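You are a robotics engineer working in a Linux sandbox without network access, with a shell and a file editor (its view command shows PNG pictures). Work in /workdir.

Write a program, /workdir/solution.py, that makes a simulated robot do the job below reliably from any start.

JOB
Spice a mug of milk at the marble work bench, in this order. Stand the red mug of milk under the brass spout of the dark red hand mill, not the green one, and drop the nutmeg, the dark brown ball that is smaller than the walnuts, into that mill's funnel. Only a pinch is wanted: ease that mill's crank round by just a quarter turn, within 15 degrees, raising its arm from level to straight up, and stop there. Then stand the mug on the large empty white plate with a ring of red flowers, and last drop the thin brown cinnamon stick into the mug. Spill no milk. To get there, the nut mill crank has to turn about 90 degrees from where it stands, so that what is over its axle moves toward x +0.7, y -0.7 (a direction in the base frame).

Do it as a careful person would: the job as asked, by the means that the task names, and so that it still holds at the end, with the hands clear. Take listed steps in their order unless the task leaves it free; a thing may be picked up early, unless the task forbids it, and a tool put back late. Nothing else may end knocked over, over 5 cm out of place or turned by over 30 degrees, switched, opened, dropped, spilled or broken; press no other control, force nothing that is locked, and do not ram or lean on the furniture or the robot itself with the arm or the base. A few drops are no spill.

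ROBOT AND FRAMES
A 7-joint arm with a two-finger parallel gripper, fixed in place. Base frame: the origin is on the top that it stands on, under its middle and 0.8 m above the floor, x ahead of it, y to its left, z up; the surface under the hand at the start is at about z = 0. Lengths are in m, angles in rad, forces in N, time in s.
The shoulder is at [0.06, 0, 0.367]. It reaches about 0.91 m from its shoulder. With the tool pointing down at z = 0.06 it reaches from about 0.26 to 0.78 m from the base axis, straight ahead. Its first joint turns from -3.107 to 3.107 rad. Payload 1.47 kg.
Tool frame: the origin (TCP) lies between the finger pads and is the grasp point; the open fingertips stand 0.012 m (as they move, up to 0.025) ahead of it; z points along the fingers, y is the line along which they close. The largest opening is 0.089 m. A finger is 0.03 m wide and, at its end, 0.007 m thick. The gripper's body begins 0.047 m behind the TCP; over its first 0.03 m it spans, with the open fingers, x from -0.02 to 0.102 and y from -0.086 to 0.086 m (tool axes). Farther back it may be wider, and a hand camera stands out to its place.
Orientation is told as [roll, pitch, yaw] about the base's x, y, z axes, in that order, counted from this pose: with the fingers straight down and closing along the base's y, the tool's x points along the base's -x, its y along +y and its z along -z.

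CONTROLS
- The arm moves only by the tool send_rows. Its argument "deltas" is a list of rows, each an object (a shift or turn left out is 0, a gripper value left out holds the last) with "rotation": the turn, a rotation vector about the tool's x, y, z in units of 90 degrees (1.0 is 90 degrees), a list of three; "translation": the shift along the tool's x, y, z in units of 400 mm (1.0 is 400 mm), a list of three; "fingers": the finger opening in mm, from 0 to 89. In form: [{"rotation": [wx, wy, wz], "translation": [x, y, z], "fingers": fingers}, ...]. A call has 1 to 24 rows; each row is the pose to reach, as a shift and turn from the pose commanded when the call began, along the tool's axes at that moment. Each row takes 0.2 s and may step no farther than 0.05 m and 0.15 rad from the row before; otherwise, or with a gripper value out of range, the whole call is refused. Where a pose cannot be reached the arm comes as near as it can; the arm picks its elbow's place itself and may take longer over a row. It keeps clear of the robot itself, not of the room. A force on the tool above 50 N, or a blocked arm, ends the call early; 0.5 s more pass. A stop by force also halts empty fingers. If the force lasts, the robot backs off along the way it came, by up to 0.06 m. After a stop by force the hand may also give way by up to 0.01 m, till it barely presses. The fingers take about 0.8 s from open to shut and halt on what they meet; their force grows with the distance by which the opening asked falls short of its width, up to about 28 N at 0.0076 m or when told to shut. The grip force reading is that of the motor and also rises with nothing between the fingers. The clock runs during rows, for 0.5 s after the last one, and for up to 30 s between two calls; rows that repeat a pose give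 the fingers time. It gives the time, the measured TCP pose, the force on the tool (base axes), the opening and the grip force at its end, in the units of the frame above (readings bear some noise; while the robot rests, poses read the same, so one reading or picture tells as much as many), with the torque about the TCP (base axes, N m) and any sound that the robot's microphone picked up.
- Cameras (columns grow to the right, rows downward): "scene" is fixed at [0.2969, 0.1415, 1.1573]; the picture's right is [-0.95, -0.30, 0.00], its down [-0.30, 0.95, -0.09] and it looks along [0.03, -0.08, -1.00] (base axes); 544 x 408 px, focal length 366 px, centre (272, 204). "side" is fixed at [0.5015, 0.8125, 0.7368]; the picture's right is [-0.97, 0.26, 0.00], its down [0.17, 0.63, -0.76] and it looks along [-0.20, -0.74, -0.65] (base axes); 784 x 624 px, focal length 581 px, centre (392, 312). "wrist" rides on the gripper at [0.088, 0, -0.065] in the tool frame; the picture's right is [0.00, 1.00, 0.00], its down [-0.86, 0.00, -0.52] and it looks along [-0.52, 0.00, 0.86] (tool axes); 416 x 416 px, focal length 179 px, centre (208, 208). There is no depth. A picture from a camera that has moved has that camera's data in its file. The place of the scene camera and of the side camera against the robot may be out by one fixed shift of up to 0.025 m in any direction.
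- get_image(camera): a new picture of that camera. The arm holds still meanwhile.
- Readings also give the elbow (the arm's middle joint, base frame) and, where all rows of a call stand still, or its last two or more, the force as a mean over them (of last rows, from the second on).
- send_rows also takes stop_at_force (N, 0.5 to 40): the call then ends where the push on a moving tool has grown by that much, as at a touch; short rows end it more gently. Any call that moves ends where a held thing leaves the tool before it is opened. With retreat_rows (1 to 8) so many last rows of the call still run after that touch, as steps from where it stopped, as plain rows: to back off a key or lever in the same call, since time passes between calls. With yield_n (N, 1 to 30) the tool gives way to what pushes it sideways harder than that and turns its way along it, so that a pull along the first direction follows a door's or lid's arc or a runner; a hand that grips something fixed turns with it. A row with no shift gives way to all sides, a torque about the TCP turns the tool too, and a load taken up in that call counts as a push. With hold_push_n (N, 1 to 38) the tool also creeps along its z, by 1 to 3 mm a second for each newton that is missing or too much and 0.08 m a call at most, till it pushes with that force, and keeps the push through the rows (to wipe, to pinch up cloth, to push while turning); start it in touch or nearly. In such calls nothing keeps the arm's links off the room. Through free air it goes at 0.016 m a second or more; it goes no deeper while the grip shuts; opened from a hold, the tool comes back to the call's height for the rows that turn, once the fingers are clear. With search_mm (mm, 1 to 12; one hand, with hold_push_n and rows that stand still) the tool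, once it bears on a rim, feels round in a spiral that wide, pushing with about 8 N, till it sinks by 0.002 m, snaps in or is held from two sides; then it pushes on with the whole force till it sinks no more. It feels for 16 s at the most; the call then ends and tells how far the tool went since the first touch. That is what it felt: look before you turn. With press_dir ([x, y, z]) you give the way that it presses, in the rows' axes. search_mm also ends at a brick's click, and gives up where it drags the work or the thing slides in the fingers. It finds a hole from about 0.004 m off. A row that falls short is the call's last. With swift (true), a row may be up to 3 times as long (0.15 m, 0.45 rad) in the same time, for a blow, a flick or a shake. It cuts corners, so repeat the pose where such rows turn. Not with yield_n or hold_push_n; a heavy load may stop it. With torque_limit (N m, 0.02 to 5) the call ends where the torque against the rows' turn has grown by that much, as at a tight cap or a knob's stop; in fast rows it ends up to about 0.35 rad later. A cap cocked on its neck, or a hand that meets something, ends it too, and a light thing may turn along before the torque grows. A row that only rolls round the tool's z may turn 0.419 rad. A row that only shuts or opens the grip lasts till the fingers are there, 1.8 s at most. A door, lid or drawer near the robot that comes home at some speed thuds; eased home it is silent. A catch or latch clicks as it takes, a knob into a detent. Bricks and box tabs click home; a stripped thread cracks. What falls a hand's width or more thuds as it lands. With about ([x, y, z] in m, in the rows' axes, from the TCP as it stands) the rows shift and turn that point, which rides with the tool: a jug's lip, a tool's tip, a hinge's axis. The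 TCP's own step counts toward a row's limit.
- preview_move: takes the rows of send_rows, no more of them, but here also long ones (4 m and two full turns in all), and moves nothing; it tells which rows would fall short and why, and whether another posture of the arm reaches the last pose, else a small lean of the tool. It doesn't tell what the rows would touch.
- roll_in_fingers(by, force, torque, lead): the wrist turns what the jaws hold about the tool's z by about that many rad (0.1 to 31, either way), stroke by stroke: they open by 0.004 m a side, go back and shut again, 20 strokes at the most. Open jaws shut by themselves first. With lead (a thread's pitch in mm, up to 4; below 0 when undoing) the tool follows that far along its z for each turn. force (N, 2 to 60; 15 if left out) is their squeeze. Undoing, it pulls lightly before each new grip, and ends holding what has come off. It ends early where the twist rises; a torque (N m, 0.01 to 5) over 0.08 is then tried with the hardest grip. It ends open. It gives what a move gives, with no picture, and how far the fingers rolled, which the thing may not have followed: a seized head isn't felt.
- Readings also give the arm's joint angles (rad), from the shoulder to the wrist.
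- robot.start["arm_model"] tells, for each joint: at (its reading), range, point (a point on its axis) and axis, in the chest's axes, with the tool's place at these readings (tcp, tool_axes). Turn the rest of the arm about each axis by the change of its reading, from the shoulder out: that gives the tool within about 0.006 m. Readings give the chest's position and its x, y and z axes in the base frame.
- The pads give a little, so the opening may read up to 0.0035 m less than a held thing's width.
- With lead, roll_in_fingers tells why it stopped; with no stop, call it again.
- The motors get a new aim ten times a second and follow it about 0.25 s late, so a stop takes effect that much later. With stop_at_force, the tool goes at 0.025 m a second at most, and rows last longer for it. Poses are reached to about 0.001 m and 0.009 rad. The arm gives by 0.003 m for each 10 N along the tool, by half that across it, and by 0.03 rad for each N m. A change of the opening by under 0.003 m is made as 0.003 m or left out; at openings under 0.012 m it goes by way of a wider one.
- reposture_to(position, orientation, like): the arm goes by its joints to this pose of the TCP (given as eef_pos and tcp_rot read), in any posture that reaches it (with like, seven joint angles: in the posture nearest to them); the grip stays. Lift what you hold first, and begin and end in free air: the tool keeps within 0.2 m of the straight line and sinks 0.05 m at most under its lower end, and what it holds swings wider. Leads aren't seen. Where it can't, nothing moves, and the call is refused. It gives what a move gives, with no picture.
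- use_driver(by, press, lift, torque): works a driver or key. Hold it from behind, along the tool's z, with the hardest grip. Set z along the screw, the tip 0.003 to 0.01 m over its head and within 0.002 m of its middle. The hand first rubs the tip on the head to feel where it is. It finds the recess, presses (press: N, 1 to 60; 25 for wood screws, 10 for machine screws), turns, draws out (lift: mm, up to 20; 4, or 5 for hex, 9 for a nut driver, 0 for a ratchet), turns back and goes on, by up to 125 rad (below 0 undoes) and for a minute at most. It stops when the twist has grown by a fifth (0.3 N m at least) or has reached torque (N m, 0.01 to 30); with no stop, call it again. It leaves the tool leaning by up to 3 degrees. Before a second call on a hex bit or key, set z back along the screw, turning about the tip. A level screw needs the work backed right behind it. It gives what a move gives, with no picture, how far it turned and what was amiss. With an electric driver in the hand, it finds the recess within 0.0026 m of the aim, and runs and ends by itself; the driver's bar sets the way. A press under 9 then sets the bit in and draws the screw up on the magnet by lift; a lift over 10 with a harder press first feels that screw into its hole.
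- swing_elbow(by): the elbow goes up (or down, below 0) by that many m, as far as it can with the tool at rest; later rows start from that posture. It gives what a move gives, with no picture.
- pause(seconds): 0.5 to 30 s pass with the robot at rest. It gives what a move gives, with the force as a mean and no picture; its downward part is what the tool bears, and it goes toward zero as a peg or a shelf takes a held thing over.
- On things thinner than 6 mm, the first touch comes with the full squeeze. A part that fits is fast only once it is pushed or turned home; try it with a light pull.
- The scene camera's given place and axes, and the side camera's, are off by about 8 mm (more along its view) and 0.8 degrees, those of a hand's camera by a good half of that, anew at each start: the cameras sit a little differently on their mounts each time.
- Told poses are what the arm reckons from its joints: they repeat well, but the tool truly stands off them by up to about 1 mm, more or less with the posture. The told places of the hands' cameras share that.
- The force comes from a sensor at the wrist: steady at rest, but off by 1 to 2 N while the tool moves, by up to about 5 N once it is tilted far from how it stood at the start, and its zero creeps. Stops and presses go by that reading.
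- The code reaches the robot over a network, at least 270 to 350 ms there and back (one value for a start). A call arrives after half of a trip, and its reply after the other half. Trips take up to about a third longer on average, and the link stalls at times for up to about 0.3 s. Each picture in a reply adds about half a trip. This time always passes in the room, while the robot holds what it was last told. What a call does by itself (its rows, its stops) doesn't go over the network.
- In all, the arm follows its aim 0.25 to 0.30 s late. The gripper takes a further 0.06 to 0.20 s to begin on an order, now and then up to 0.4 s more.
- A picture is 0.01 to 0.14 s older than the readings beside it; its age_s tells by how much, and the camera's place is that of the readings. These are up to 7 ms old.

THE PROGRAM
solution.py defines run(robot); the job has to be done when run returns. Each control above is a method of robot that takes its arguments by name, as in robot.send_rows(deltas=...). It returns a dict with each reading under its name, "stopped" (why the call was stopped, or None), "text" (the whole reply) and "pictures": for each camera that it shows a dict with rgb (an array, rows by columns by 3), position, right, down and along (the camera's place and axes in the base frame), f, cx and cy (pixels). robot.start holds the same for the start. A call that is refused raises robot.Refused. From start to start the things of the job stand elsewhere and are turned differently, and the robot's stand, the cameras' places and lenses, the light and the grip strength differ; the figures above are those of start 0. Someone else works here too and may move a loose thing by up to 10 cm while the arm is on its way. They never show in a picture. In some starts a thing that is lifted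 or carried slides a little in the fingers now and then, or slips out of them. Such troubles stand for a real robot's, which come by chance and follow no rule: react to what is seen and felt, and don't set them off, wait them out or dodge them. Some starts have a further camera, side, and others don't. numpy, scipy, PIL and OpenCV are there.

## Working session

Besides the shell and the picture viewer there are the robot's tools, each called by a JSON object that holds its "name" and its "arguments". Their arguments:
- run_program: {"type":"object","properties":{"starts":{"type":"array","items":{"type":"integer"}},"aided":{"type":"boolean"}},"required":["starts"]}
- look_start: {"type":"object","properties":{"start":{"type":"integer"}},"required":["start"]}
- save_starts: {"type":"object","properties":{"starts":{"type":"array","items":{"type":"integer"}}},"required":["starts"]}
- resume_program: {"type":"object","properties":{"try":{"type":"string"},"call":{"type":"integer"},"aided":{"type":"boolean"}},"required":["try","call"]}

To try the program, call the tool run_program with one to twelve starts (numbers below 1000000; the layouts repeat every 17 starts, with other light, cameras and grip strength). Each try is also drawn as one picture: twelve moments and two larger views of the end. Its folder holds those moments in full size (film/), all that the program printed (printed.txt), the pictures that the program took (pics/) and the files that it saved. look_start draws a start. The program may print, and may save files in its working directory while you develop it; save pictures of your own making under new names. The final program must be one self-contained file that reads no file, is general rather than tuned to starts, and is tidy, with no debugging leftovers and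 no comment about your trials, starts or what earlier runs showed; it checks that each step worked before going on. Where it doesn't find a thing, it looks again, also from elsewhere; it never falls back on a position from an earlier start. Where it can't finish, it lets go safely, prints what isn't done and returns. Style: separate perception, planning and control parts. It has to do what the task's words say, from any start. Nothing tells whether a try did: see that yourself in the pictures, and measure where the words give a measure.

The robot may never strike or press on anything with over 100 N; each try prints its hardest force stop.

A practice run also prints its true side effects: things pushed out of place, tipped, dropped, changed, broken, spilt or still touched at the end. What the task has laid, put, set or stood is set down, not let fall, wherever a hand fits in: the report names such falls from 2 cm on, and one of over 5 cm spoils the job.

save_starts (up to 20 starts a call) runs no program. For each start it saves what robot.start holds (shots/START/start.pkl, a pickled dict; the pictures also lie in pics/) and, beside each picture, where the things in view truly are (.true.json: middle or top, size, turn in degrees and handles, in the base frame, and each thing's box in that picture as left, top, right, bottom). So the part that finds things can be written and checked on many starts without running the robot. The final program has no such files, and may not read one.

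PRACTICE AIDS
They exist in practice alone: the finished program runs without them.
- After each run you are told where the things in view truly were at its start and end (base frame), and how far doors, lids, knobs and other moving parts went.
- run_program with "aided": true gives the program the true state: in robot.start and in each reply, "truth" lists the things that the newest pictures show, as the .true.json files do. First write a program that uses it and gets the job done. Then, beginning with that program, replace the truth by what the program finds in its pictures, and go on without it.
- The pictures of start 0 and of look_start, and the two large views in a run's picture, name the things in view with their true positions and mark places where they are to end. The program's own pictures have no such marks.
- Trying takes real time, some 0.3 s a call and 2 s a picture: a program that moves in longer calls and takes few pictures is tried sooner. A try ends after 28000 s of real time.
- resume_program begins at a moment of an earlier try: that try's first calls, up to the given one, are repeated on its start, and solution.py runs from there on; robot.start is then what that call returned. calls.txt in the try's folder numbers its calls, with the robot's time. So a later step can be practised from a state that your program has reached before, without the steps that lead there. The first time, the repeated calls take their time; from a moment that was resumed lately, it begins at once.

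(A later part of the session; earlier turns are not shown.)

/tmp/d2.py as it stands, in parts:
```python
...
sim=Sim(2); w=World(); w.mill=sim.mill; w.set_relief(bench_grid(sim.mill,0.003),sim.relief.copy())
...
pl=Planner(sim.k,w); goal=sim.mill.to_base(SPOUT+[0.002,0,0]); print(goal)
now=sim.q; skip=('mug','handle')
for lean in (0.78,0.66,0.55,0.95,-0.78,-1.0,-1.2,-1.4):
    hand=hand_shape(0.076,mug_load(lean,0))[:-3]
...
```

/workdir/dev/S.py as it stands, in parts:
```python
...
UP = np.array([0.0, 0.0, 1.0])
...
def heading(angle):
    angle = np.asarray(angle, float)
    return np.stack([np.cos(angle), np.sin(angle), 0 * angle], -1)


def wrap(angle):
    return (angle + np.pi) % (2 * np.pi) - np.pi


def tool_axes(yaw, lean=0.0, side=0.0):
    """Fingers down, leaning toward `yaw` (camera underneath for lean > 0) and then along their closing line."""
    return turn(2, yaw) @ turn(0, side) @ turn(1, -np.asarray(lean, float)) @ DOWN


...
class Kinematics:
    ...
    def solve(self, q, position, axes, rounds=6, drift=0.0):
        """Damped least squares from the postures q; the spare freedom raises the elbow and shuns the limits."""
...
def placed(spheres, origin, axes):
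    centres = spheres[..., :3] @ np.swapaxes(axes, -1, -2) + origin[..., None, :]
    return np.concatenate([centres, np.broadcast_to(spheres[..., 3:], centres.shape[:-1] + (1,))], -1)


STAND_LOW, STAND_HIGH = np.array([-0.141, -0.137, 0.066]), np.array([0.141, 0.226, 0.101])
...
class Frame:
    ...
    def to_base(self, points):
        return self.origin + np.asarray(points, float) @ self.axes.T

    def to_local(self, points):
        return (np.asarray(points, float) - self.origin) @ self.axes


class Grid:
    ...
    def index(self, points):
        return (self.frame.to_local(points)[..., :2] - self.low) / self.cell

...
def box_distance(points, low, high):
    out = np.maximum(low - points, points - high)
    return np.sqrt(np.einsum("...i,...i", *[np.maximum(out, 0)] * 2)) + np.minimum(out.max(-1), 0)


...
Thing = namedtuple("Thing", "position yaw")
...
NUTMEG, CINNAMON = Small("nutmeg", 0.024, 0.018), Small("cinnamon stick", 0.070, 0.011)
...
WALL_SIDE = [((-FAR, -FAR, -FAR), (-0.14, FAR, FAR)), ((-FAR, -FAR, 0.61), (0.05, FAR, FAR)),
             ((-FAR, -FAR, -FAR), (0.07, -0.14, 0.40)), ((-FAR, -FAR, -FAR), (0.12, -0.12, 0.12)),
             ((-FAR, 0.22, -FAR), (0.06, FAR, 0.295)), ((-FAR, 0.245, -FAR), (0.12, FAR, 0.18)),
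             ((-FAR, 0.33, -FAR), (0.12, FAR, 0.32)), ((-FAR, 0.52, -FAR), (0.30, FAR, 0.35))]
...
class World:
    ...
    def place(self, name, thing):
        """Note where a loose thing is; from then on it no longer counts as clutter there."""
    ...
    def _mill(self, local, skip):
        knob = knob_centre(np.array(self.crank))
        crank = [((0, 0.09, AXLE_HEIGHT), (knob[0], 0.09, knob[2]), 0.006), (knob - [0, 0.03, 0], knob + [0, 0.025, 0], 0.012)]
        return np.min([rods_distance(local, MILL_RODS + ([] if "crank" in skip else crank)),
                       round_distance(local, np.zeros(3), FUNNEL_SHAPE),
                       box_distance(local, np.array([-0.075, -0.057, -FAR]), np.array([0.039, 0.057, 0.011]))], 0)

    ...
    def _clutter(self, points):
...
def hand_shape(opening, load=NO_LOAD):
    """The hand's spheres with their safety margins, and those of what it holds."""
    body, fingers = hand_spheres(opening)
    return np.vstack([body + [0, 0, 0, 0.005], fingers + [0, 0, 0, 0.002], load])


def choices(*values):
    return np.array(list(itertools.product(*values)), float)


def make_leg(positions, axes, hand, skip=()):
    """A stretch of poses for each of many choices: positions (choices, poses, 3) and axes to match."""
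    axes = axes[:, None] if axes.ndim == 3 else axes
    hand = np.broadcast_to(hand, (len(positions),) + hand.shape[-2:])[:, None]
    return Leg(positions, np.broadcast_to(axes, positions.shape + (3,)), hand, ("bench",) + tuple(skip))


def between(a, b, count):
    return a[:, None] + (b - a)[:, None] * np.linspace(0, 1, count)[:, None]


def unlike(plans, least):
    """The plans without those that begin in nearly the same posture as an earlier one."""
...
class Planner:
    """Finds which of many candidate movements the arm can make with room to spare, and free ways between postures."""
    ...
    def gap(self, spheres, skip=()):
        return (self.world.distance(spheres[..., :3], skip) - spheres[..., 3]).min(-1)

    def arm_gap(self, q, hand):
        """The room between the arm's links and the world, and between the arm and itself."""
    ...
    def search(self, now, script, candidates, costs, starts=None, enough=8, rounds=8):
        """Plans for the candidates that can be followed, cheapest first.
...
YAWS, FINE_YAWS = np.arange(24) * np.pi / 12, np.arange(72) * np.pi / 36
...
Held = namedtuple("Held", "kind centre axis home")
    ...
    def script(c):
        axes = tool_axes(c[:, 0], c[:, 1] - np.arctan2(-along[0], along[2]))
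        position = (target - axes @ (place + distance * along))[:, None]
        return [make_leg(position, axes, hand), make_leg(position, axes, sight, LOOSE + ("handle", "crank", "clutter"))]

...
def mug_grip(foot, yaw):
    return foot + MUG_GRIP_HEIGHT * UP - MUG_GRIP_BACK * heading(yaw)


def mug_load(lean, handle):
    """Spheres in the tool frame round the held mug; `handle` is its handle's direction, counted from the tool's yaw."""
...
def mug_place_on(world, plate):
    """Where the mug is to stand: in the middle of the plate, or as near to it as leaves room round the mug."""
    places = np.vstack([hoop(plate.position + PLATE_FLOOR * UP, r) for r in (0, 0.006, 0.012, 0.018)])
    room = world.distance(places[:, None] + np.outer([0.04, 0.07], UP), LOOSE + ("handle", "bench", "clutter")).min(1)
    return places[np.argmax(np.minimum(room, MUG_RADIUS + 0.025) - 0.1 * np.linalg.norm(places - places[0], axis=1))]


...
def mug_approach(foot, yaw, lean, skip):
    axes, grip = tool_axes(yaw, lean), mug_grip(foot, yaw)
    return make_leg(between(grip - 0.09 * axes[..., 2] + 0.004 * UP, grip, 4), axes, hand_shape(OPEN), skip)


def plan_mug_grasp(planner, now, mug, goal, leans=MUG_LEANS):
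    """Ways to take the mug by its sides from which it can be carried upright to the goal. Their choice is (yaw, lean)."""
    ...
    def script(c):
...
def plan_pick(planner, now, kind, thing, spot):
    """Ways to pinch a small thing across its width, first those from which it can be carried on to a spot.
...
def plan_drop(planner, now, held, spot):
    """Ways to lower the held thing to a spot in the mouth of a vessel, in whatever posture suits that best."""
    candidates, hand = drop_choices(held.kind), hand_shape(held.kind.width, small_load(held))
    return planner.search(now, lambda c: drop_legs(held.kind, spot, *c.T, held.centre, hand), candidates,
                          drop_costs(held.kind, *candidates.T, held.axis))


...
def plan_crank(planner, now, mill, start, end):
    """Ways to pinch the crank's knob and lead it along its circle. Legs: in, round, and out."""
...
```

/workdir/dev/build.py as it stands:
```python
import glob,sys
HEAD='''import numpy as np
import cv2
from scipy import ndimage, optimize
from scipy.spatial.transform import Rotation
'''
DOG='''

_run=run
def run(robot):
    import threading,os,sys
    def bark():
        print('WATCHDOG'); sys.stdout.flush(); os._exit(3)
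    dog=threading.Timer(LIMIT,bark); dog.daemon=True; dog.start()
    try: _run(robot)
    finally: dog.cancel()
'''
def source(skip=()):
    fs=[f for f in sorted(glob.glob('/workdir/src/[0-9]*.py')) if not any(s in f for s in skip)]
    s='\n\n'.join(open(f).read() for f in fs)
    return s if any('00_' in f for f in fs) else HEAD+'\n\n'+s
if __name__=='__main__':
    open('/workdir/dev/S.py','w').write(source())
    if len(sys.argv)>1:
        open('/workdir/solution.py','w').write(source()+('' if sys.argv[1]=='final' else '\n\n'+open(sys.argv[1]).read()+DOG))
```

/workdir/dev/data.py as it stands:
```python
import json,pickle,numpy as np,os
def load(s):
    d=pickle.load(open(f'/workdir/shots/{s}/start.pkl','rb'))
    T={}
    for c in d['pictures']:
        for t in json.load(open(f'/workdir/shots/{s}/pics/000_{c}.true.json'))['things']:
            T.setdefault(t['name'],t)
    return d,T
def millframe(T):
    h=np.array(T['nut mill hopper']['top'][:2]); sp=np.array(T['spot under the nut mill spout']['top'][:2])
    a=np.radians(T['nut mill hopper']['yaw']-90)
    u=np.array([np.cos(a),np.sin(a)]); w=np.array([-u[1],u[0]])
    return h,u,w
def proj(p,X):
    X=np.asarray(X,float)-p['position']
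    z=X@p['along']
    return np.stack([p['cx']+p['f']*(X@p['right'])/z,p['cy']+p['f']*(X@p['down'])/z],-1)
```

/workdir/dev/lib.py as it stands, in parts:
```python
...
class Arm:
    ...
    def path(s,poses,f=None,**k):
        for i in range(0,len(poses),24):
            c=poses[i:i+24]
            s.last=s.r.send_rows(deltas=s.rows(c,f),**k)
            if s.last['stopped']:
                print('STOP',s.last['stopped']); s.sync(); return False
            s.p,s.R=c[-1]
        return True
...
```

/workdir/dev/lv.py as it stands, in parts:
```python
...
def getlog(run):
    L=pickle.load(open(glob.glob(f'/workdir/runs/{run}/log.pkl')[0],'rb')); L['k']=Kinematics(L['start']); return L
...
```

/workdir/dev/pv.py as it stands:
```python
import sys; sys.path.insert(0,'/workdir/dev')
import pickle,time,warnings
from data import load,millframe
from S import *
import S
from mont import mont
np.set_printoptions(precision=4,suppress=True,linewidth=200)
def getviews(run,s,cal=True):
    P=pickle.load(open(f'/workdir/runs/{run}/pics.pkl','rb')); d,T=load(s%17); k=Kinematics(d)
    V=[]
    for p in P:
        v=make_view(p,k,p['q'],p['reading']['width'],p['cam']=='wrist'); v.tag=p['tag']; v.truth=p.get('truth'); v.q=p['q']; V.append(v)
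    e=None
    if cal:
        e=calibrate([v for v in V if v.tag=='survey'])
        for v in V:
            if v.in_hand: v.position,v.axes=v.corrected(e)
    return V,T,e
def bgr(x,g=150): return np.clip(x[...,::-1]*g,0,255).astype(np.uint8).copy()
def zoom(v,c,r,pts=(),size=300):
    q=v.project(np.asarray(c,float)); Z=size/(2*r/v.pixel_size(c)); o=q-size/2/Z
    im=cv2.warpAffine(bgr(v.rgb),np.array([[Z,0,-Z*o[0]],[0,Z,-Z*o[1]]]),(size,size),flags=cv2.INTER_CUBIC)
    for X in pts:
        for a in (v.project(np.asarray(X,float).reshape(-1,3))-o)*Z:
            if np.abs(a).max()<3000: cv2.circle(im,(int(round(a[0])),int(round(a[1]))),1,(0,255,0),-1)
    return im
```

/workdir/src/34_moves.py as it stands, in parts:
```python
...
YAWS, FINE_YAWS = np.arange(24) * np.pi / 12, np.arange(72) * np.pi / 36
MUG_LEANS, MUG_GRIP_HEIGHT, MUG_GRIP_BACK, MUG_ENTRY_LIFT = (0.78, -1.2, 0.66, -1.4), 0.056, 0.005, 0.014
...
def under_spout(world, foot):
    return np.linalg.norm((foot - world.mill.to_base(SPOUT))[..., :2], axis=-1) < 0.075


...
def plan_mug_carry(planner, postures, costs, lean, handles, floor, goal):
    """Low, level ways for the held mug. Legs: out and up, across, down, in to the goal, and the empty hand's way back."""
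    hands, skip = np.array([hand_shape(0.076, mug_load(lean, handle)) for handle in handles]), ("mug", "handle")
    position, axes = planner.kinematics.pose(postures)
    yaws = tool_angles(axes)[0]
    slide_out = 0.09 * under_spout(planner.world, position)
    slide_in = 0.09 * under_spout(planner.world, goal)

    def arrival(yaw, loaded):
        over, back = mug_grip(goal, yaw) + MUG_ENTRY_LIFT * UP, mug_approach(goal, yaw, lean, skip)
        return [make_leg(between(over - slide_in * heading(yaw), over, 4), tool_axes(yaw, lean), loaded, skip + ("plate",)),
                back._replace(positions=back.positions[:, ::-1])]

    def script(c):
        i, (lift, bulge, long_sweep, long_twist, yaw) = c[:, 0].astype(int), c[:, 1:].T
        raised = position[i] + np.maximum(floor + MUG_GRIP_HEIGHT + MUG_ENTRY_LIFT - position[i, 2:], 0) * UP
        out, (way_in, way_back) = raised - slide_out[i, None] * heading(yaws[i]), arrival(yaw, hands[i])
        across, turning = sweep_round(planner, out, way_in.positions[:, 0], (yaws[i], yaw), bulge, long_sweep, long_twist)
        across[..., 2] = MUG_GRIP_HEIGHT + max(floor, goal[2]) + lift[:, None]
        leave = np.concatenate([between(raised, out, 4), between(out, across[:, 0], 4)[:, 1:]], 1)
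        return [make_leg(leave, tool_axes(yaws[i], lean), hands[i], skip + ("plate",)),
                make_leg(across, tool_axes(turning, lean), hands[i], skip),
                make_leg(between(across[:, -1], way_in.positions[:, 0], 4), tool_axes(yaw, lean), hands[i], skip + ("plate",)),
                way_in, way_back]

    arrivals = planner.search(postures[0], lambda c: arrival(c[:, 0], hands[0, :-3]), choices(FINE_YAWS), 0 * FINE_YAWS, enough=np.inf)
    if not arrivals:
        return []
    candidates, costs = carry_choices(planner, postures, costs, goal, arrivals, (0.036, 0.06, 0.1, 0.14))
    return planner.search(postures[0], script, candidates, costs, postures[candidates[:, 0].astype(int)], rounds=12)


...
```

```bash
cd /workdir; export OMP_NUM_THREADS=1; cat > /tmp/d2b.py <<'E'
exec(open('/tmp/d2.py').read().split('for lean in')[0])
def parts(sp):
    p=sp[...,:3].reshape(-1,3); r=sp[...,3].ravel(); l=w.mill.to_local(p)
    d={'stand':box_distance(p,STAND_LOW,STAND_HIGH),'clut':w._clutter(p),'mill':w._mill(l,()),'wall':np.min([box_distance(l,np.array(a),np.array(b)) for a,b in WALL_SIDE],0)}
    return ' '.join(f"{k}{1000*(v-r).min():4.0f}" for k,v in d.items())
for lean in (0.78,0.66):
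  for rel in (-75,-65,-55,-45,-35,-20,0,15,22,30,40,50):
    y=np.array([sim.mill.yaw+np.pi+np.radians(rel)]); hand=hand_shape(0.076,mug_load(lean,0))[:-3]
    g=mug_grip(goal,y)
    A=make_leg(between(g+0.014*UP-0.09*heading(y),g+0.014*UP,4),tool_axes(y,lean),hand,skip); B=mug_approach(goal,y,lean,skip)
    print(lean,rel,'| in',parts(placed(A.hand,A.positions,A.axes)[:,-1]),'| slide',parts(placed(A.hand,A.positions,A.axes)),'| back',parts(placed(B.hand,B.positions,B.axes)))
import cv2
im=np.uint8(np.clip(w.relief/0.15,0,1)*255); im=cv2.applyColorMap(im,cv2.COLORMAP_JET)
for p in [goal,[0.141,-0.137,0],[0.141,0.226,0],[-0.141,-0.137,0],[-0.141,0.226,0],sim.mill.origin]+[t.position for t in sim.things.values()]:
    i=w.grid.index(np.array(p,float)); cv2.circle(im,(int(i[1]),int(i[0])),3,(255,255,255),-1)
cv2.imwrite('v/m.png',cv2.resize(im,None,fx=2.5,fy=2.5))
E
python3 /tmp/d2b.py
```

```text
mug Thing(position=array([-0.219,  0.02 ,  0.   ]), yaw=np.float64(0.5934119456780721))
plate Thing(position=array([-0.193,  0.293,  0.   ]), yaw=np.float64(-1.1868238913561442))
nutmeg Thing(position=array([-0.18 , -0.229,  0.009]), yaw=np.float64(2.2863813201125716))
cinnamon stick Thing(position=array([-0.177, -0.412,  0.005]), yaw=np.float64(2.5656340004316642))
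mill [ 0.42 -0.1   0.  ] -3.141592653589793
[ 0.313 -0.1    0.   ]
0.78 -75 | in stand  78 clut   2 mill  15 wall  -9 | slide stand  55 clut -13 mill  15 wall -33 | back stand  67 clut -12 mill  10 wall  -9
0.78 -65 | in stand  76 clut   1 mill  15 wall   5 | slide stand  38 clut  -4 mill  15 wall -33 | back stand  61 clut -12 mill  12 wall  -2
0.78 -55 | in stand  70 clut  12 mill  16 wall  13 | slide stand  19 clut  -1 mill  16 wall -19 | back stand  34 clut   2 mill  13 wall   3
0.78 -45 | in stand  53 clut  28 mill  17 wall  23 | slide stand  -9 clut  14 mill  17 wall  -8 | back stand   9 clut  21 mill  14 wall   3
0.78 -35 | in stand  39 clut  47 mill  17 wall  24 | slide stand -21 clut  27 mill  17 wall   7 | back stand -10 clut  43 mill  14 wall   4
0.78 -20 | in stand  23 clut  52 mill  18 wall  25 | slide stand -31 clut  48 mill  18 wall  25 | back stand -18 clut  46 mill  15 wall  17
0.78 0 | in stand  16 clut  52 mill  18 wall  40 | slide stand -31 clut  17 mill  18 wall  40 | back stand -27 clut  39 mill  15 wall  37
0.78 15 | in stand  20 clut  36 mill  18 wall  60 | slide stand -15 clut  -3 mill  18 wall  60 | back stand -19 clut  31 mill  15 wall  58
0.78 22 | in stand  26 clut  22 mill  18 wall  69 | slide stand   0 clut  -3 mill  18 wall  69 | back stand   1 clut   9 mill  15 wall  65
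0.78 30 | in stand  38 clut   8 mill  17 wall  71 | slide stand   8 clut -17 mill  17 wall  71 | back stand  25 clut -14 mill  15 wall  67
0.78 40 | in stand  58 clut  -4 mill  17 wall  74 | slide stand  11 clut -30 mill  17 wall  74 | back stand  53 clut -30 mill  14 wall  72
0.78 50 | in stand  74 clut  -7 mill  16 wall  77 | slide stand  23 clut -30 mill  16 wall  77 | back stand  54 clut -30 mill  13 wall  78
0.66 -75 | in stand  80 clut  16 mill   7 wall  -9 | slide stand  56 clut  -5 mill   7 wall -29 | back stand  70 clut   2 mill   0 wall  -9
0.66 -65 | in stand  78 clut  16 mill   8 wall  13 | slide stand  40 clut  -4 mill   8 wall -31 | back stand  66 clut   1 mill   1 wall   8
0.66 -55 | in stand  69 clut  23 mill   9 wall  22 | slide stand  18 clut  -1 mill   9 wall -17 | back stand  45 clut  12 mill   2 wall  13
0.66 -45 | in stand  52 clut  37 mill  10 wall  29 | slide stand -12 clut  14 mill  10 wall -10 | back stand  24 clut  28 mill   3 wall  10
0.66 -35 | in stand  38 clut  52 mill  10 wall  26 | slide stand -36 clut  27 mill  10 wall   9 | back stand   8 clut  47 mill   4 wall   9
0.66 -20 | in stand  22 clut  52 mill  11 wall  26 | slide stand -36 clut  49 mill  11 wall  24 | back stand -11 clut  48 mill   5 wall  16
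0.66 0 | in stand  14 clut  52 mill  11 wall  39 | slide stand -36 clut  20 mill  11 wall  39 | back stand -19 clut  48 mill   5 wall  34
0.66 15 | in stand  19 clut  36 mill  11 wall  56 | slide stand -17 clut   3 mill  11 wall  56 | back stand -13 clut  33 mill   5 wall  54
0.66 22 | in stand  25 clut  22 mill  11 wall  65 | slide stand   5 clut   1 mill  11 wall  65 | back stand   3 clut  15 mill   5 wall  64
0.66 30 | in stand  37 clut   8 mill  10 wall  71 | slide stand  13 clut -17 mill  10 wall  71 | back stand  26 clut  -3 mill   4 wall  67
0.66 40 | in stand  57 clut  -4 mill  10 wall  74 | slide stand  15 clut -30 mill  10 wall  74 | back stand  54 clut -20 mill   4 wall  72
0.66 50 | in stand  79 clut  -9 mill   9 wall  77 | slide stand  25 clut -30 mill   9 wall  77 | back stand  64 clut -26 mill  -0 wall  78
```

View /workdir/v/m.png

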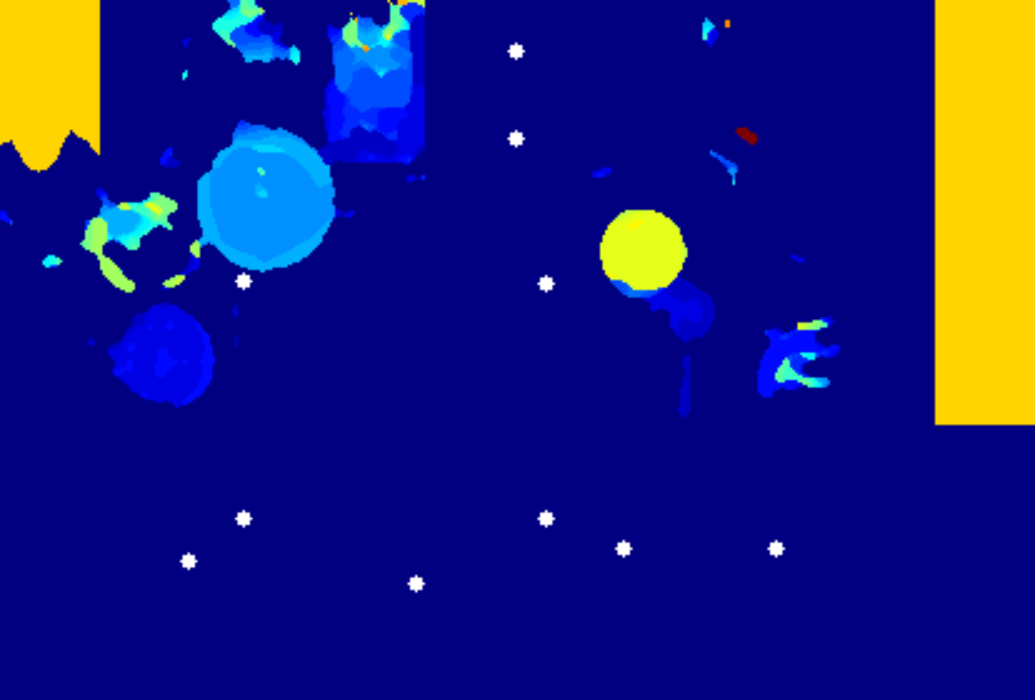

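```bash
cd /workdir; python3 - <<'E'
def sub(f,old,new):
    s=open(f).read(); assert s.count(old)==1,(f,old,s.count(old)); open(f,'w').write(s.replace(old,new))
f='src/34_moves.py'
sub(f,'''    slide_out = 0.09 * under_spout(planner.world, position)
    slide_in = 0.09 * under_spout(planner.world, goal)

    def arrival(yaw, loaded):
        over, back = mug_grip(goal, yaw) + MUG_ENTRY_LIFT * UP, mug_approach(goal, yaw, lean, skip)
        return [make_leg(between(over - slide_in * heading(yaw), over, 4), tool_axes(yaw, lean), loaded, skip + ("plate",)),''','''
    def slide(place, yaw, style):
        """The level way in under the spout: along the fingers, long or short, or along the spout itself."""
        ways = np.array([0.09 * heading(yaw), 0.065 * heading(yaw), -0.065 * heading(planner.world.mill.yaw + 0 * yaw)])
        return ways[style.astype(int), np.arange(len(yaw))] * under_spout(planner.world, place)[..., None]

    def arrival(yaw, style, loaded):
        over, back = mug_grip(goal, yaw) + MUG_ENTRY_LIFT * UP, mug_approach(goal, yaw, lean, skip)
        return [make_leg(between(over - slide(goal, yaw, style), over, 4), tool_axes(yaw, lean), loaded, skip + ("plate",)),''')
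sub(f,"(lift, bulge, long_sweep, long_twist, yaw) = c[:, 0]","(lift, bulge, long_sweep, long_twist, yaw, style) = c[:, 0]")
sub(f,"raised - slide_out[i, None] * heading(yaws[i]), arrival(yaw, hands[i])","raised - slide(position[i], yaws[i], style), arrival(yaw, style, hands[i])")
sub(f,'''    arrivals = planner.search(postures[0], lambda c: arrival(c[:, 0], hands[0, :-3]), choices(FINE_YAWS), 0 * FINE_YAWS, enough=np.inf)
''','''    ends = choices(FINE_YAWS, range(3))
    arrivals = planner.search(postures[0], lambda c: arrival(*c.T, hands[0, :-3]), ends, 0.3 * ends[:, 1], enough=np.inf)
''')
E
python3 dev/build.py; export OMP_NUM_THREADS=1 OPENBLAS_NUM_THREADS=1; (timeout 400 python3 dev/dry.py 6 12 4 11  > /tmp/a.txt 2>&1 &  timeout 400 python3 dev/dry.py -v 2 > /tmp/b.txt 2>&1; wait); cat /tmp/a.txt; tail -n +14 /tmp/b.txt | cut -c1-260 | head -60
```

```text
== 6 None The job is done.
   wall 7 sim 183 calls 146 ['mug tilt45u', 'nut tilt0u', 'cra tilt61t', 'mug tilt45u', 'cin tilt0t'] {'plan_look': 0.5, 'route': 0.2, 'plan_mug_carry': 3.6, 'plan_mug_grasp': 2.2, 'plan_delivery': 2.0, 'plan_pick': 1.3, 'plan_crank': 0.2}
== 12 None     route None [-1.3   1.14 -2.44  2.48  0.54  1.89  2.75] [ 0.93  0.43  0.38  2.25 -0.83  1.2  -0.35] [0.044 0.052]
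The job is done.
   wall 10 sim 183 calls 145 ['mug tilt45u', 'nut tilt17u', 'cra tilt50u', 'mug tilt45u', 'cin tilt9u'] {'plan_look': 0.6, 'route': 2.0, 'plan_mug_carry': 4.3, 'plan_mug_grasp': 2.4, 'plan_delivery': 2.2, 'plan_pick': 1.5, 'plan_crank': 0.2}
== 4 None The job is done.
   wall 9 sim 187 calls 143 ['mug tilt45u', 'nut tilt26t', 'cra tilt50u', 'mug tilt45u', 'cin tilt17u'] {'plan_look': 0.5, 'route': 0.3, 'plan_mug_carry': 3.6, 'plan_mug_grasp': 1.9, 'plan_delivery': 3.1, 'plan_pick': 2.4, 'plan_drop': 0.2, 'plan_crank': 0.3}
== 11 None The job is done.
   wall 8 sim 173 calls 142 ['mug tilt45u', 'nut tilt17t', 'cra tilt50t', 'mug tilt45u', 'cin tilt0u'] {'plan_look': 0.5, 'route': 0.2, 'plan_mug_carry': 3.7, 'plan_mug_grasp': 2.1, 'plan_delivery': 2.8, 'plan_pick': 1.9, 'plan_crank': 0.3}
      carry 0 [] 0.2
      carry 0 [] 0.2
      carry 0 [] 4.2
      carry 0 [] 0.2
    plan_mug_grasp 0 [] 5.1
Trouble: no free way to take the mug.
    plan_look 79 (np.float64(2.1), array([4.19, 0.15]), array([-2.48, -0.14, -0.5 ,  2.66, -0.46,  0.92,  2.61])) 0.0
      carry 0 [] 0.2
      carry 0 [] 0.1
      carry 0 [] 7.2
      carry 0 [] 0.1
    plan_mug_grasp 0 [] 7.8
Trouble: no free way to take the mug.
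    plan_look 79 (np.float64(1.4), array([4.19, 0.15]), array([-2.51, -0.14, -0.47,  2.66, -0.46,  0.92,  2.61])) 0.0
      carry 0 [] 0.2
      carry 0 [] 0.2
      carry 0 [] 5.4
      carry 0 [] 0.2
    plan_mug_grasp 0 [] 6.1
Trouble: no free way to take the mug.
    plan_look 95 (np.float64(1.3), array([4.19, 0.15]), array([-2.54, -0.14, -0.44,  2.66, -0.45,  0.92,  2.61])) 0.0
      carry 0 [] 0.2
      carry 0 [] 0.1
      carry 0 [] 4.4
      carry 0 [] 0.2
    plan_mug_grasp 0 [] 5.1
Trouble: no free way to take the mug.
    plan_look 92 (np.float64(1.3), array([4.19, 0.15]), array([-2.56, -0.14, -0.42,  2.66, -0.45,  0.92,  2.6 ])) 0.0
      carry 0 [] 0.2
      carry 0 [] 0.2
      carry 0 [] 5.7
      carry 0 [] 0.2
    plan_mug_grasp 0 [] 6.4
Trouble: no free way to take the mug.
    plan_look 78 (np.float64(1.3), array([4.19, 0.15]), array([-2.56, -0.14, -0.41,  2.66, -0.45,  0.92,  2.6 ])) 0.0
      carry 0 [] 0.2
      carry 0 [] 0.1
      carry 0 [] 2.5
      carry 0 [] 0.2
    plan_mug_grasp 0 [] 3.1
Trouble: no free way to take the mug.
Not done: stand the mug under the spout; drop the nutmeg into the funnel; turn the crank by a quarter turn; stand the mug on the plate; drop the cinnamon stick into the mug.
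   wall 35 sim 47 calls 44 [] {'plan_look': 0.6, 'route': 0.5, 'plan_mug_carry': 32.5, 'plan_mug_grasp': 33.6}
```

```bash
cd /workdir; export OMP_NUM_THREADS=1; cat > /tmp/d2c.py <<'E'
exec(open('/tmp/d2.py').read().split('for lean in')[0])
import collections
now=np.array([-2.48, -0.14, -0.5 ,  2.66, -0.46,  0.92,  2.61])
orig=Planner.search
def spy(self,now,script,c,costs,starts=None,enough=8,rounds=8):
    if starts is None:
        r=orig(self,now,script,c,costs,starts,enough,rounds); print('free search',len(c),len(r),[(p.choice.round(2).tolist(),p.postures[0].round(1).tolist()) for p in unlike(r,0.5)[:14]]); return r
    o=np.argsort(costs)[:3000]; o=np.concatenate([o[:400],np.random.default_rng(0).choice(len(c),800)]); cnt=collections.Counter()
    for ch in np.array_split(o,6):
        legs=script(c[ch]); rooms=np.array([self.gap(placed(l.hand,l.positions,l.axes),l.skip).min(1) for l in legs])
        for k in np.flatnonzero(rooms.min(0)<=0): cnt['hand',tuple(np.flatnonzero(rooms[:,k]<=0).tolist())]+=1
        some=np.flatnonzero(rooms.min(0)>0); q=starts[ch[some]]; alive=np.ones(len(some),bool)
        for n,l in enumerate(legs):
            for k in range(l.positions.shape[1]):
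                if not len(some): break
                q2,ok=self.kinematics.solve(q,l.positions[some,k],l.axes[some,k],3)
                lim=(q2<self.kinematics.low+0.06)|(q2>self.high+0.04); g=self.arm_gap(q2[:,None],l.hand[some])[:,0]
                for j in np.flatnonzero(alive):
                    why='lim'+str(np.flatnonzero(lim[j])+1) if lim[j].any() else 'reach' if not ok[j] else 'jump' if np.abs(q2-q)[j].max()>0.45 else 'gap' if g[j]<=0 else None
                    if why: cnt[n,k//4*4,why]+=1; alive[j]=False
                q=q2
        cnt['ok']+=alive.sum()
        for j in np.flatnonzero(alive)[:3]: print('OK',c[ch[some[j]]],costs[ch[some[j]]],costs.min())
    print(len(c),sorted(cnt.items(),key=lambda x:-x[1])[:25]); return orig(self,now,script,c,costs,starts,enough,rounds)
Planner.search=spy
if __name__=='__main__': print(len(plan_mug_grasp(pl,now,sim.things['mug'],goal,(0.66,))))
E
python3 /tmp/d2c.py
```

```text
mug Thing(position=array([-0.219,  0.02 ,  0.   ]), yaw=np.float64(0.5934119456780721))
plate Thing(position=array([-0.193,  0.293,  0.   ]), yaw=np.float64(-1.1868238913561442))
nutmeg Thing(position=array([-0.18 , -0.229,  0.009]), yaw=np.float64(2.2863813201125716))
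cinnamon stick Thing(position=array([-0.177, -0.412,  0.005]), yaw=np.float64(2.5656340004316642))
mill [ 0.42 -0.1   0.  ] -3.141592653589793
[ 0.313 -0.1    0.   ]
free search 42 47 [([0.96, 0.66], [-2.6, 0.3, -0.2, 2.3, -0.3, 1.1, -0.4]), ([0.17, 0.66], [-2.5, 0.5, -0.6, 2.1, 0.2, 1.3, -0.3]), ([1.13, 0.66], [-1.9, 0.3, -0.8, 2.4, -0.2, 1.0, -0.6]), ([0.79, 0.66], [-2.2, 1.1, -1.0, 1.7, -2.7, -1.3, 2.1]), ([1.05, 0.66], [-2.6, 0.8, -0.2, 1.8, 2.8, -1.1, 2.7]), ([6.11, 0.66], [-2.8, 1.1, -0.8, 1.5, -2.5, -1.5, 2.7]), ([0.61, 0.66], [1.1, -0.6, 2.3, 2.2, 0.2, 1.2, -0.6])]
free search 216 5 [([5.06, 2.0], [-1.6, -0.9, 2.4, 2.8, 2.7, -0.0, 2.6]), ([5.06, 2.0], [1.6, 0.9, -0.7, 2.8, 2.6, 0.0, 2.8])]
1408 [(('hand', (1,)), 1067), ((1, 12, 'lim[4]'), 30), ((1, 8, 'lim[4]'), 24), ((1, 16, 'lim[4]'), 14), (('hand', (1, 2)), 12), ((0, 4, 'lim[5]'), 12), ((1, 4, 'lim[1]'), 9), ((1, 4, 'lim[5]'), 7), (('hand', (2,)), 5), ((1, 4, 'gap'), 3), ((1, 8, 'gap'), 3), ((1, 8, 'lim[1]'), 2), ((1, 4, 'lim[6]'), 2), ((1, 12, 'gap'), 2), ((1, 4, 'lim[4]'), 1), ((1, 4, 'lim[7]'), 1), ((1, 12, 'lim[1 4]'), 1), ((1, 12, 'lim[7]'), 1), ((1, 0, 'lim[5]'), 1), ((1, 0, 'reach'), 1), ((1, 16, 'lim[3]'), 1), ((1, 16, 'gap'), 1), ('ok', np.int64(0))]
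0
```

```bash
cd /workdir; export OMP_NUM_THREADS=1; cat > /tmp/d2d.py <<'E'
exec(open('/tmp/d2.py').read().split('for lean in')[0])
print(sim.k.low,sim.k.high)
pl.high=sim.k.high-0.08
k=sim.k
for lean in (0.78,0.66,0.6):
  for rel in (-80,-70,-60,-50,-40,-20,0,22,30):
    y=np.array(sim.mill.yaw+np.pi+np.radians(rel)); g=mug_grip(goal,y); R=tool_axes(y,lean)
    out=[]
    for d in (0,0.065):
        p=g+0.014*UP+d*heading(sim.mill.yaw)
        q=np.random.default_rng(0).uniform(k.low,k.high,(400,7)); q,ok=k.solve(q,p,R,40,0.0); q=q[ok]
        gap=pl.arm_gap(q[:,None],hand_shape(0.076)[None,None])[:,0]; good=gap>0
        s=''
        for name,m in (('n',q[:,5]>0),('f',q[:,5]<=0)):
            if (good&m).any(): j=np.flatnonzero(good&m)[np.argmin(q[good&m,3])]; s+=f" {name}{(good&m).sum()} q4 {q[j,3]:.2f} q6 {q[j,5]:.2f} gap {gap[good&m].max()*1000:.0f}"
        out.append(s or f' none({len(q)}, {gap.max(initial=-1)*1000:.0f})')
    print(lean,rel,' |'.join(out))
E
python3 /tmp/d2d.py | tail -29; python3 - <<'E'
import sys; sys.path.insert(0,'/workdir/dev')
from lv import *
m=0
for r in glob.glob('/workdir/runs/006*'):
    L=getlog(r.split('/')[-1]); q=np.array([c['reply']['joint angles'] for c in L['calls'] if 'reply' in c]); print(r,q.max(0),q.min(0))
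E
grep -n "preview" dev/exp2.py | head -3
```

```text
[ 0.313 -0.1    0.   ]
[-3.054 -2.025 -3.054 -0.052 -3.054 -1.658 -3.054] [3.054 2.059 3.054 3.159 3.054 3.107 3.054]
0.78 -80  n19 q4 2.86 q6 0.16 gap 8 f15 q4 2.53 q6 -0.31 gap 9 | n33 q4 2.99 q6 1.02 gap 38 f61 q4 2.64 q6 -0.21 gap 37
0.78 -70  n27 q4 2.80 q6 0.08 gap 33 f40 q4 2.57 q6 -0.13 gap 33 | n29 q4 2.91 q6 0.04 gap 33 f67 q4 2.73 q6 -0.09 gap 38
0.78 -60  n80 q4 2.67 q6 0.02 gap 38 f6 q4 3.01 q6 -0.67 gap 14 | n59 q4 2.82 q6 0.03 gap 12
0.78 -50  n97 q4 2.77 q6 0.19 gap 36 f4 q4 3.07 q6 -0.97 gap 8 | none(75, -22)
0.78 -40  n57 q4 2.87 q6 0.37 gap 6 f9 q4 3.09 q6 -1.24 gap 6 | none(52, -54)
0.78 -20  none(27, -22) | none(28, -66)
0.78 0  n98 q4 2.84 q6 0.31 gap 15 f4 q4 2.98 q6 -1.63 gap 8 | none(101, -2)
0.78 22  n101 q4 2.71 q6 0.00 gap 38 f73 q4 2.62 q6 -0.06 gap 38 | n21 q4 2.99 q6 0.39 gap 28 f91 q4 2.66 q6 -0.19 gap 38
0.78 30  n82 q4 2.83 q6 0.05 gap 38 f104 q4 2.53 q6 -0.18 gap 38 | n59 q4 2.95 q6 0.90 gap 34 f84 q4 2.59 q6 -0.28 gap 38
0.66 -80  n50 q4 2.83 q6 0.43 gap 7 f28 q4 2.62 q6 -0.26 gap 7 | n34 q4 3.00 q6 0.51 gap 38 f67 q4 2.70 q6 -0.14 gap 38
0.66 -70  n29 q4 2.79 q6 0.12 gap 29 f37 q4 2.66 q6 -0.06 gap 29 | n51 q4 2.82 q6 0.00 gap 28 f41 q4 2.79 q6 -0.02 gap 27
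0.66 -60  n68 q4 2.69 q6 0.06 gap 38 f16 q4 2.87 q6 -1.57 gap 23 | n50 q4 2.88 q6 0.11 gap 12
0.66 -50  n75 q4 2.79 q6 0.21 gap 38 f7 q4 3.00 q6 -1.34 gap 17 | none(67, -16)
0.66 -40  n58 q4 2.88 q6 0.38 gap 23 f9 q4 3.04 q6 -1.45 gap 22 | none(42, -41)
0.66 -20  n43 q4 3.00 q6 0.66 gap 3 | none(24, -49)
0.66 0  n112 q4 2.85 q6 0.33 gap 30 f9 q4 3.01 q6 -1.51 gap 14 | n44 q4 2.91 q6 0.16 gap 1
0.66 22  n104 q4 2.67 q6 0.00 gap 38 f67 q4 2.64 q6 -0.02 gap 38 | n19 q4 2.94 q6 0.06 gap 38 f86 q4 2.71 q6 -0.12 gap 38
0.66 30  n73 q4 2.77 q6 0.00 gap 38 f104 q4 2.57 q6 -0.13 gap 38 | n47 q4 2.98 q6 0.50 gap 38 f89 q4 2.64 q6 -0.21 gap 38
0.6 -80  n75 q4 2.83 q6 0.43 gap 6 f32 q4 2.63 q6 -0.22 gap 6 | n31 q4 3.01 q6 0.47 gap 38 f64 q4 2.72 q6 -0.11 gap 34
0.6 -70  n69 q4 2.75 q6 0.05 gap 29 f19 q4 2.70 q6 -0.02 gap 29 | n80 q4 2.80 q6 0.01 gap 30 f7 q4 3.03 q6 -1.38 gap 8
0.6 -60  n62 q4 2.70 q6 0.07 gap 38 f13 q4 2.98 q6 -0.95 gap 27 | n40 q4 2.89 q6 0.13 gap 15 f1 q4 3.12 q6 -1.30 gap 10
0.6 -50  n82 q4 2.78 q6 0.20 gap 38 f7 q4 2.98 q6 -1.42 gap 26 | none(76, -9)
0.6 -40  n67 q4 2.87 q6 0.35 gap 33 f9 q4 3.02 q6 -1.52 gap 21 | none(56, -29)
0.6 -20  n46 q4 2.95 q6 0.54 gap 16 | none(19, -35)
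0.6 0  n118 q4 2.84 q6 0.30 gap 38 f14 q4 3.00 q6 -1.51 gap 29 | n52 q4 2.92 q6 0.19 gap 6
0.6 22  n109 q4 2.66 q6 0.00 gap 38 f59 q4 2.65 q6 -0.01 gap 38 | n28 q4 2.96 q6 0.15 gap 38 f83 q4 2.74 q6 -0.09 gap 38
0.6 30  n72 q4 2.77 q6 0.03 gap 38 f102 q4 2.58 q6 -0.11 gap 38 | n40 q4 2.99 q6 0.31 gap 38 f94 q4 2.67 q6 -0.18 gap 38
59:    print(robot.preview_move(deltas=[{'translation':[0,0,-0.1]}])['text'])Traceback (most recent call last):
  File "<stdin>", line 5, in <module>
KeyError: 'joint angles'
```

```bash
cd /workdir; export OMP_NUM_THREADS=1; cat > /tmp/d2e.py <<'E'
exec(open('/tmp/d2.py').read().split('for lean in')[0])
pl.high[3]=2.95
now=np.array([-1.384, -0.876, 0.517, 2.075, 0.405, 1.85, 2.222])
def show(name,P,n=6): print(name,len(P),*[f"\n     {p.cost:.1f} {p.choice.round(2)} {p.postures[0].round(1)}" for p in unlike(P,0.7)[:n]])
w.place('mug',Thing(goal,0.0))
show('crank',plan_crank(pl,now,w.mill,0,np.pi/2),3)
show('nut',plan_pick(pl,now,NUTMEG,sim.things[NUTMEG],w.mill.to_base([0,0,0.258])),2)
pg=mug_place_on(w,sim.things['plate']); print(pg)
for lean in (0,0.3,-0.3,0.66,-0.66,0.78,-1.2):
    P=pl.search(now,lambda c:[mug_approach(pg,c[:,0],lean,skip+('plate',))],choices(YAWS),0*YAWS,enough=1e9); show(f'plate {lean}',P,4)
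w.place('mug',Thing(pg,0.0))
show('drop',plan_drop(pl,now,Held(CINNAMON,np.array([0,0,0.02]),np.array([1.,0,0]),None),pg+0.079*UP))
st=w.mill.to_base([0.172,0,0]); w.place('mug',Thing(st,0.0))
for lean in (0,0.3,-0.3,0.66,0.78):
    P=pl.search(now,lambda c:[mug_approach(st,c[:,0],lean,skip+('plate',))],choices(FINE_YAWS),0*FINE_YAWS,enough=1e9); print('stage',lean,sorted(set(int(np.degrees(wrap(p.choice[0]))) for p in P)))
for lean in (0.66,0.72,0.78):
    P=pl.search(now,lambda c:[mug_approach(goal,c[:,0],lean,skip+('plate',))],choices(FINE_YAWS),0*FINE_YAWS,enough=1e9); print('goal',lean,sorted(set(int(np.degrees(wrap(p.choice[0]))) for p in P)))
E
python3 /tmp/d2e.py | tail -n +7
```

```text
crank 21 
     5.9 [ 1.    0.    0.5  -0.35] [-1.8 -0.4  0.3  2.9  1.4  1.2 -1. ] 
     6.1 [ 1.    0.    0.3  -0.55] [-1.2 -0.1 -0.5  2.9  1.3  1.3 -1.3] 
     6.4 [ 1.    0.    0.9  -0.35] [-1.2 -0.6  0.1  2.9  1.   0.8 -0.3]
nut 16 
     3.0 [3.14 0.   0.   0.08] [-2.6  0.1  0.2  2.6 -0.   0.5  1.6] 
     3.7 [ 0.   -0.52  0.15  0.  ] [-2.5  0.1  0.2  2.6 -0.2  0.6 -0.7]
[-0.193  0.293  0.006]
plate 0 5 
     11.3 [0.] [ 0.8  0.8  1.5  2.4 -1.1  1.  -0.1] 
     12.0 [1.57] [ 0.8  0.6  1.5  2.5 -0.9  0.8 -1.7] 
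     16.1 [3.93] [-2.3 -1.9 -1.4  2.4 -1.6  1.9  2.4]
plate 0.3 8 
     4.2 [4.45] [ 1.3  0.3  0.8  2.3 -0.   0.8  0.8] 
     5.0 [4.19] [ 1.4  0.9  1.   1.8  2.6 -1.  -1.7] 
     5.8 [3.14] [ 1.1  0.5  1.1  2.2  2.7 -0.5 -0.6] 
     9.2 [2.88] [ 0.4  1.   1.5  2.7 -1.4  0.8 -3. ]
plate -0.3 7 
     4.0 [0.79] [ 0.7  0.5  1.3  2.5 -0.4  0.7 -1.6] 
     6.3 [0.26] [ 1.3  0.6  0.9  2.1  2.8 -0.6  2.1] 
     7.5 [1.31] [ 1.7  0.8  0.7  1.7  2.9 -1.   1. ] 
     8.1 [4.19] [-2.1 -1.8 -1.4  2.5 -1.8  2.1  2.4]
plate 0.66 14 
     3.1 [4.19] [1.1 0.6 0.8 2.1 0.1 1.  0.8] 
     4.8 [3.67] [1.5 0.3 0.3 2.4 0.8 0.8 0.7] 
     8.9 [0.79] [-1.7 -1.9 -1.4  2.3 -2.   2.5 -0.3] 
     10.7 [0.] [ 0.2 -0.9  2.2  1.9  0.3  1.3 -0.8]
plate -0.66 22 
     3.5 [1.05] [ 1.1  0.6  0.9  2.1  0.   1.  -2.3] 
     5.0 [0.79] [ 1.1  1.3  1.2  1.7  2.5 -1.1  1.6] 
     5.6 [0.79] [ 1.7  0.8  0.1  1.7 -2.6 -1.1  0.6] 
     10.0 [3.93] [-1.7 -1.9 -1.4  2.3 -1.9  2.5  2.8]
plate 0.78 20 
     2.9 [3.93] [0.8 0.7 1.  2.2 0.1 0.9 1. ] 
     3.7 [4.19] [1.5 0.6 0.3 2.  0.4 1.2 0.6] 
     4.7 [4.19] [ 0.7  1.5  1.4  1.9 -0.8  1.4  1.4] 
     7.6 [0.79] [-1.6 -1.8 -1.5  2.2 -1.9  2.5 -0.3]
plate -1.2 21 
     4.8 [1.05] [ 1.4  1.   0.4  1.6  0.4  1.6 -2.6] 
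     6.5 [0.52] [ 1.2  1.3  0.4  1.5 -2.6 -1.2  0.6] 
     10.7 [3.67] [ 0.4 -1.1  2.4  1.8 -0.2  1.4  2.4] 
     16.2 [3.93] [ 0.2 -1.4  2.6  1.3  2.8 -1.3 -0.7]
drop 42 
     5.3 [ 0.52 -0.9 ] [ 1.   0.3  0.8  2.4  0.8  1.  -2.5] 
     5.3 [3.67 0.9 ] [0.8 0.4 1.  2.4 0.7 0.9 0.7] 
     5.9 [4.45 0.9 ] [ 1.2  0.8  0.9  1.8 -0.   1.4  0.8] 
     6.5 [ 0.26 -0.9 ] [ 1.6  0.6 -0.1  2.2 -2.  -1.   0.4] 
     6.5 [3.93 0.9 ] [1.6 0.3 0.2 2.2 0.7 1.3 0.6] 
     6.6 [ 1.83 -0.9 ] [ 1.6  0.8  0.7  1.5 -0.1  1.7 -2.6]
stage 0 [-45]
stage 0.3 [35]
stage -0.3 [-145, -135, -130, -120, -115, -109, -104]
stage 0.66 [-90, -80, 35]
stage 0.78 [-85, -80, -69, 29, 35]
goal 0.66 [-69, -65, 24]
goal 0.72 [24]
goal 0.78 [-55]
```

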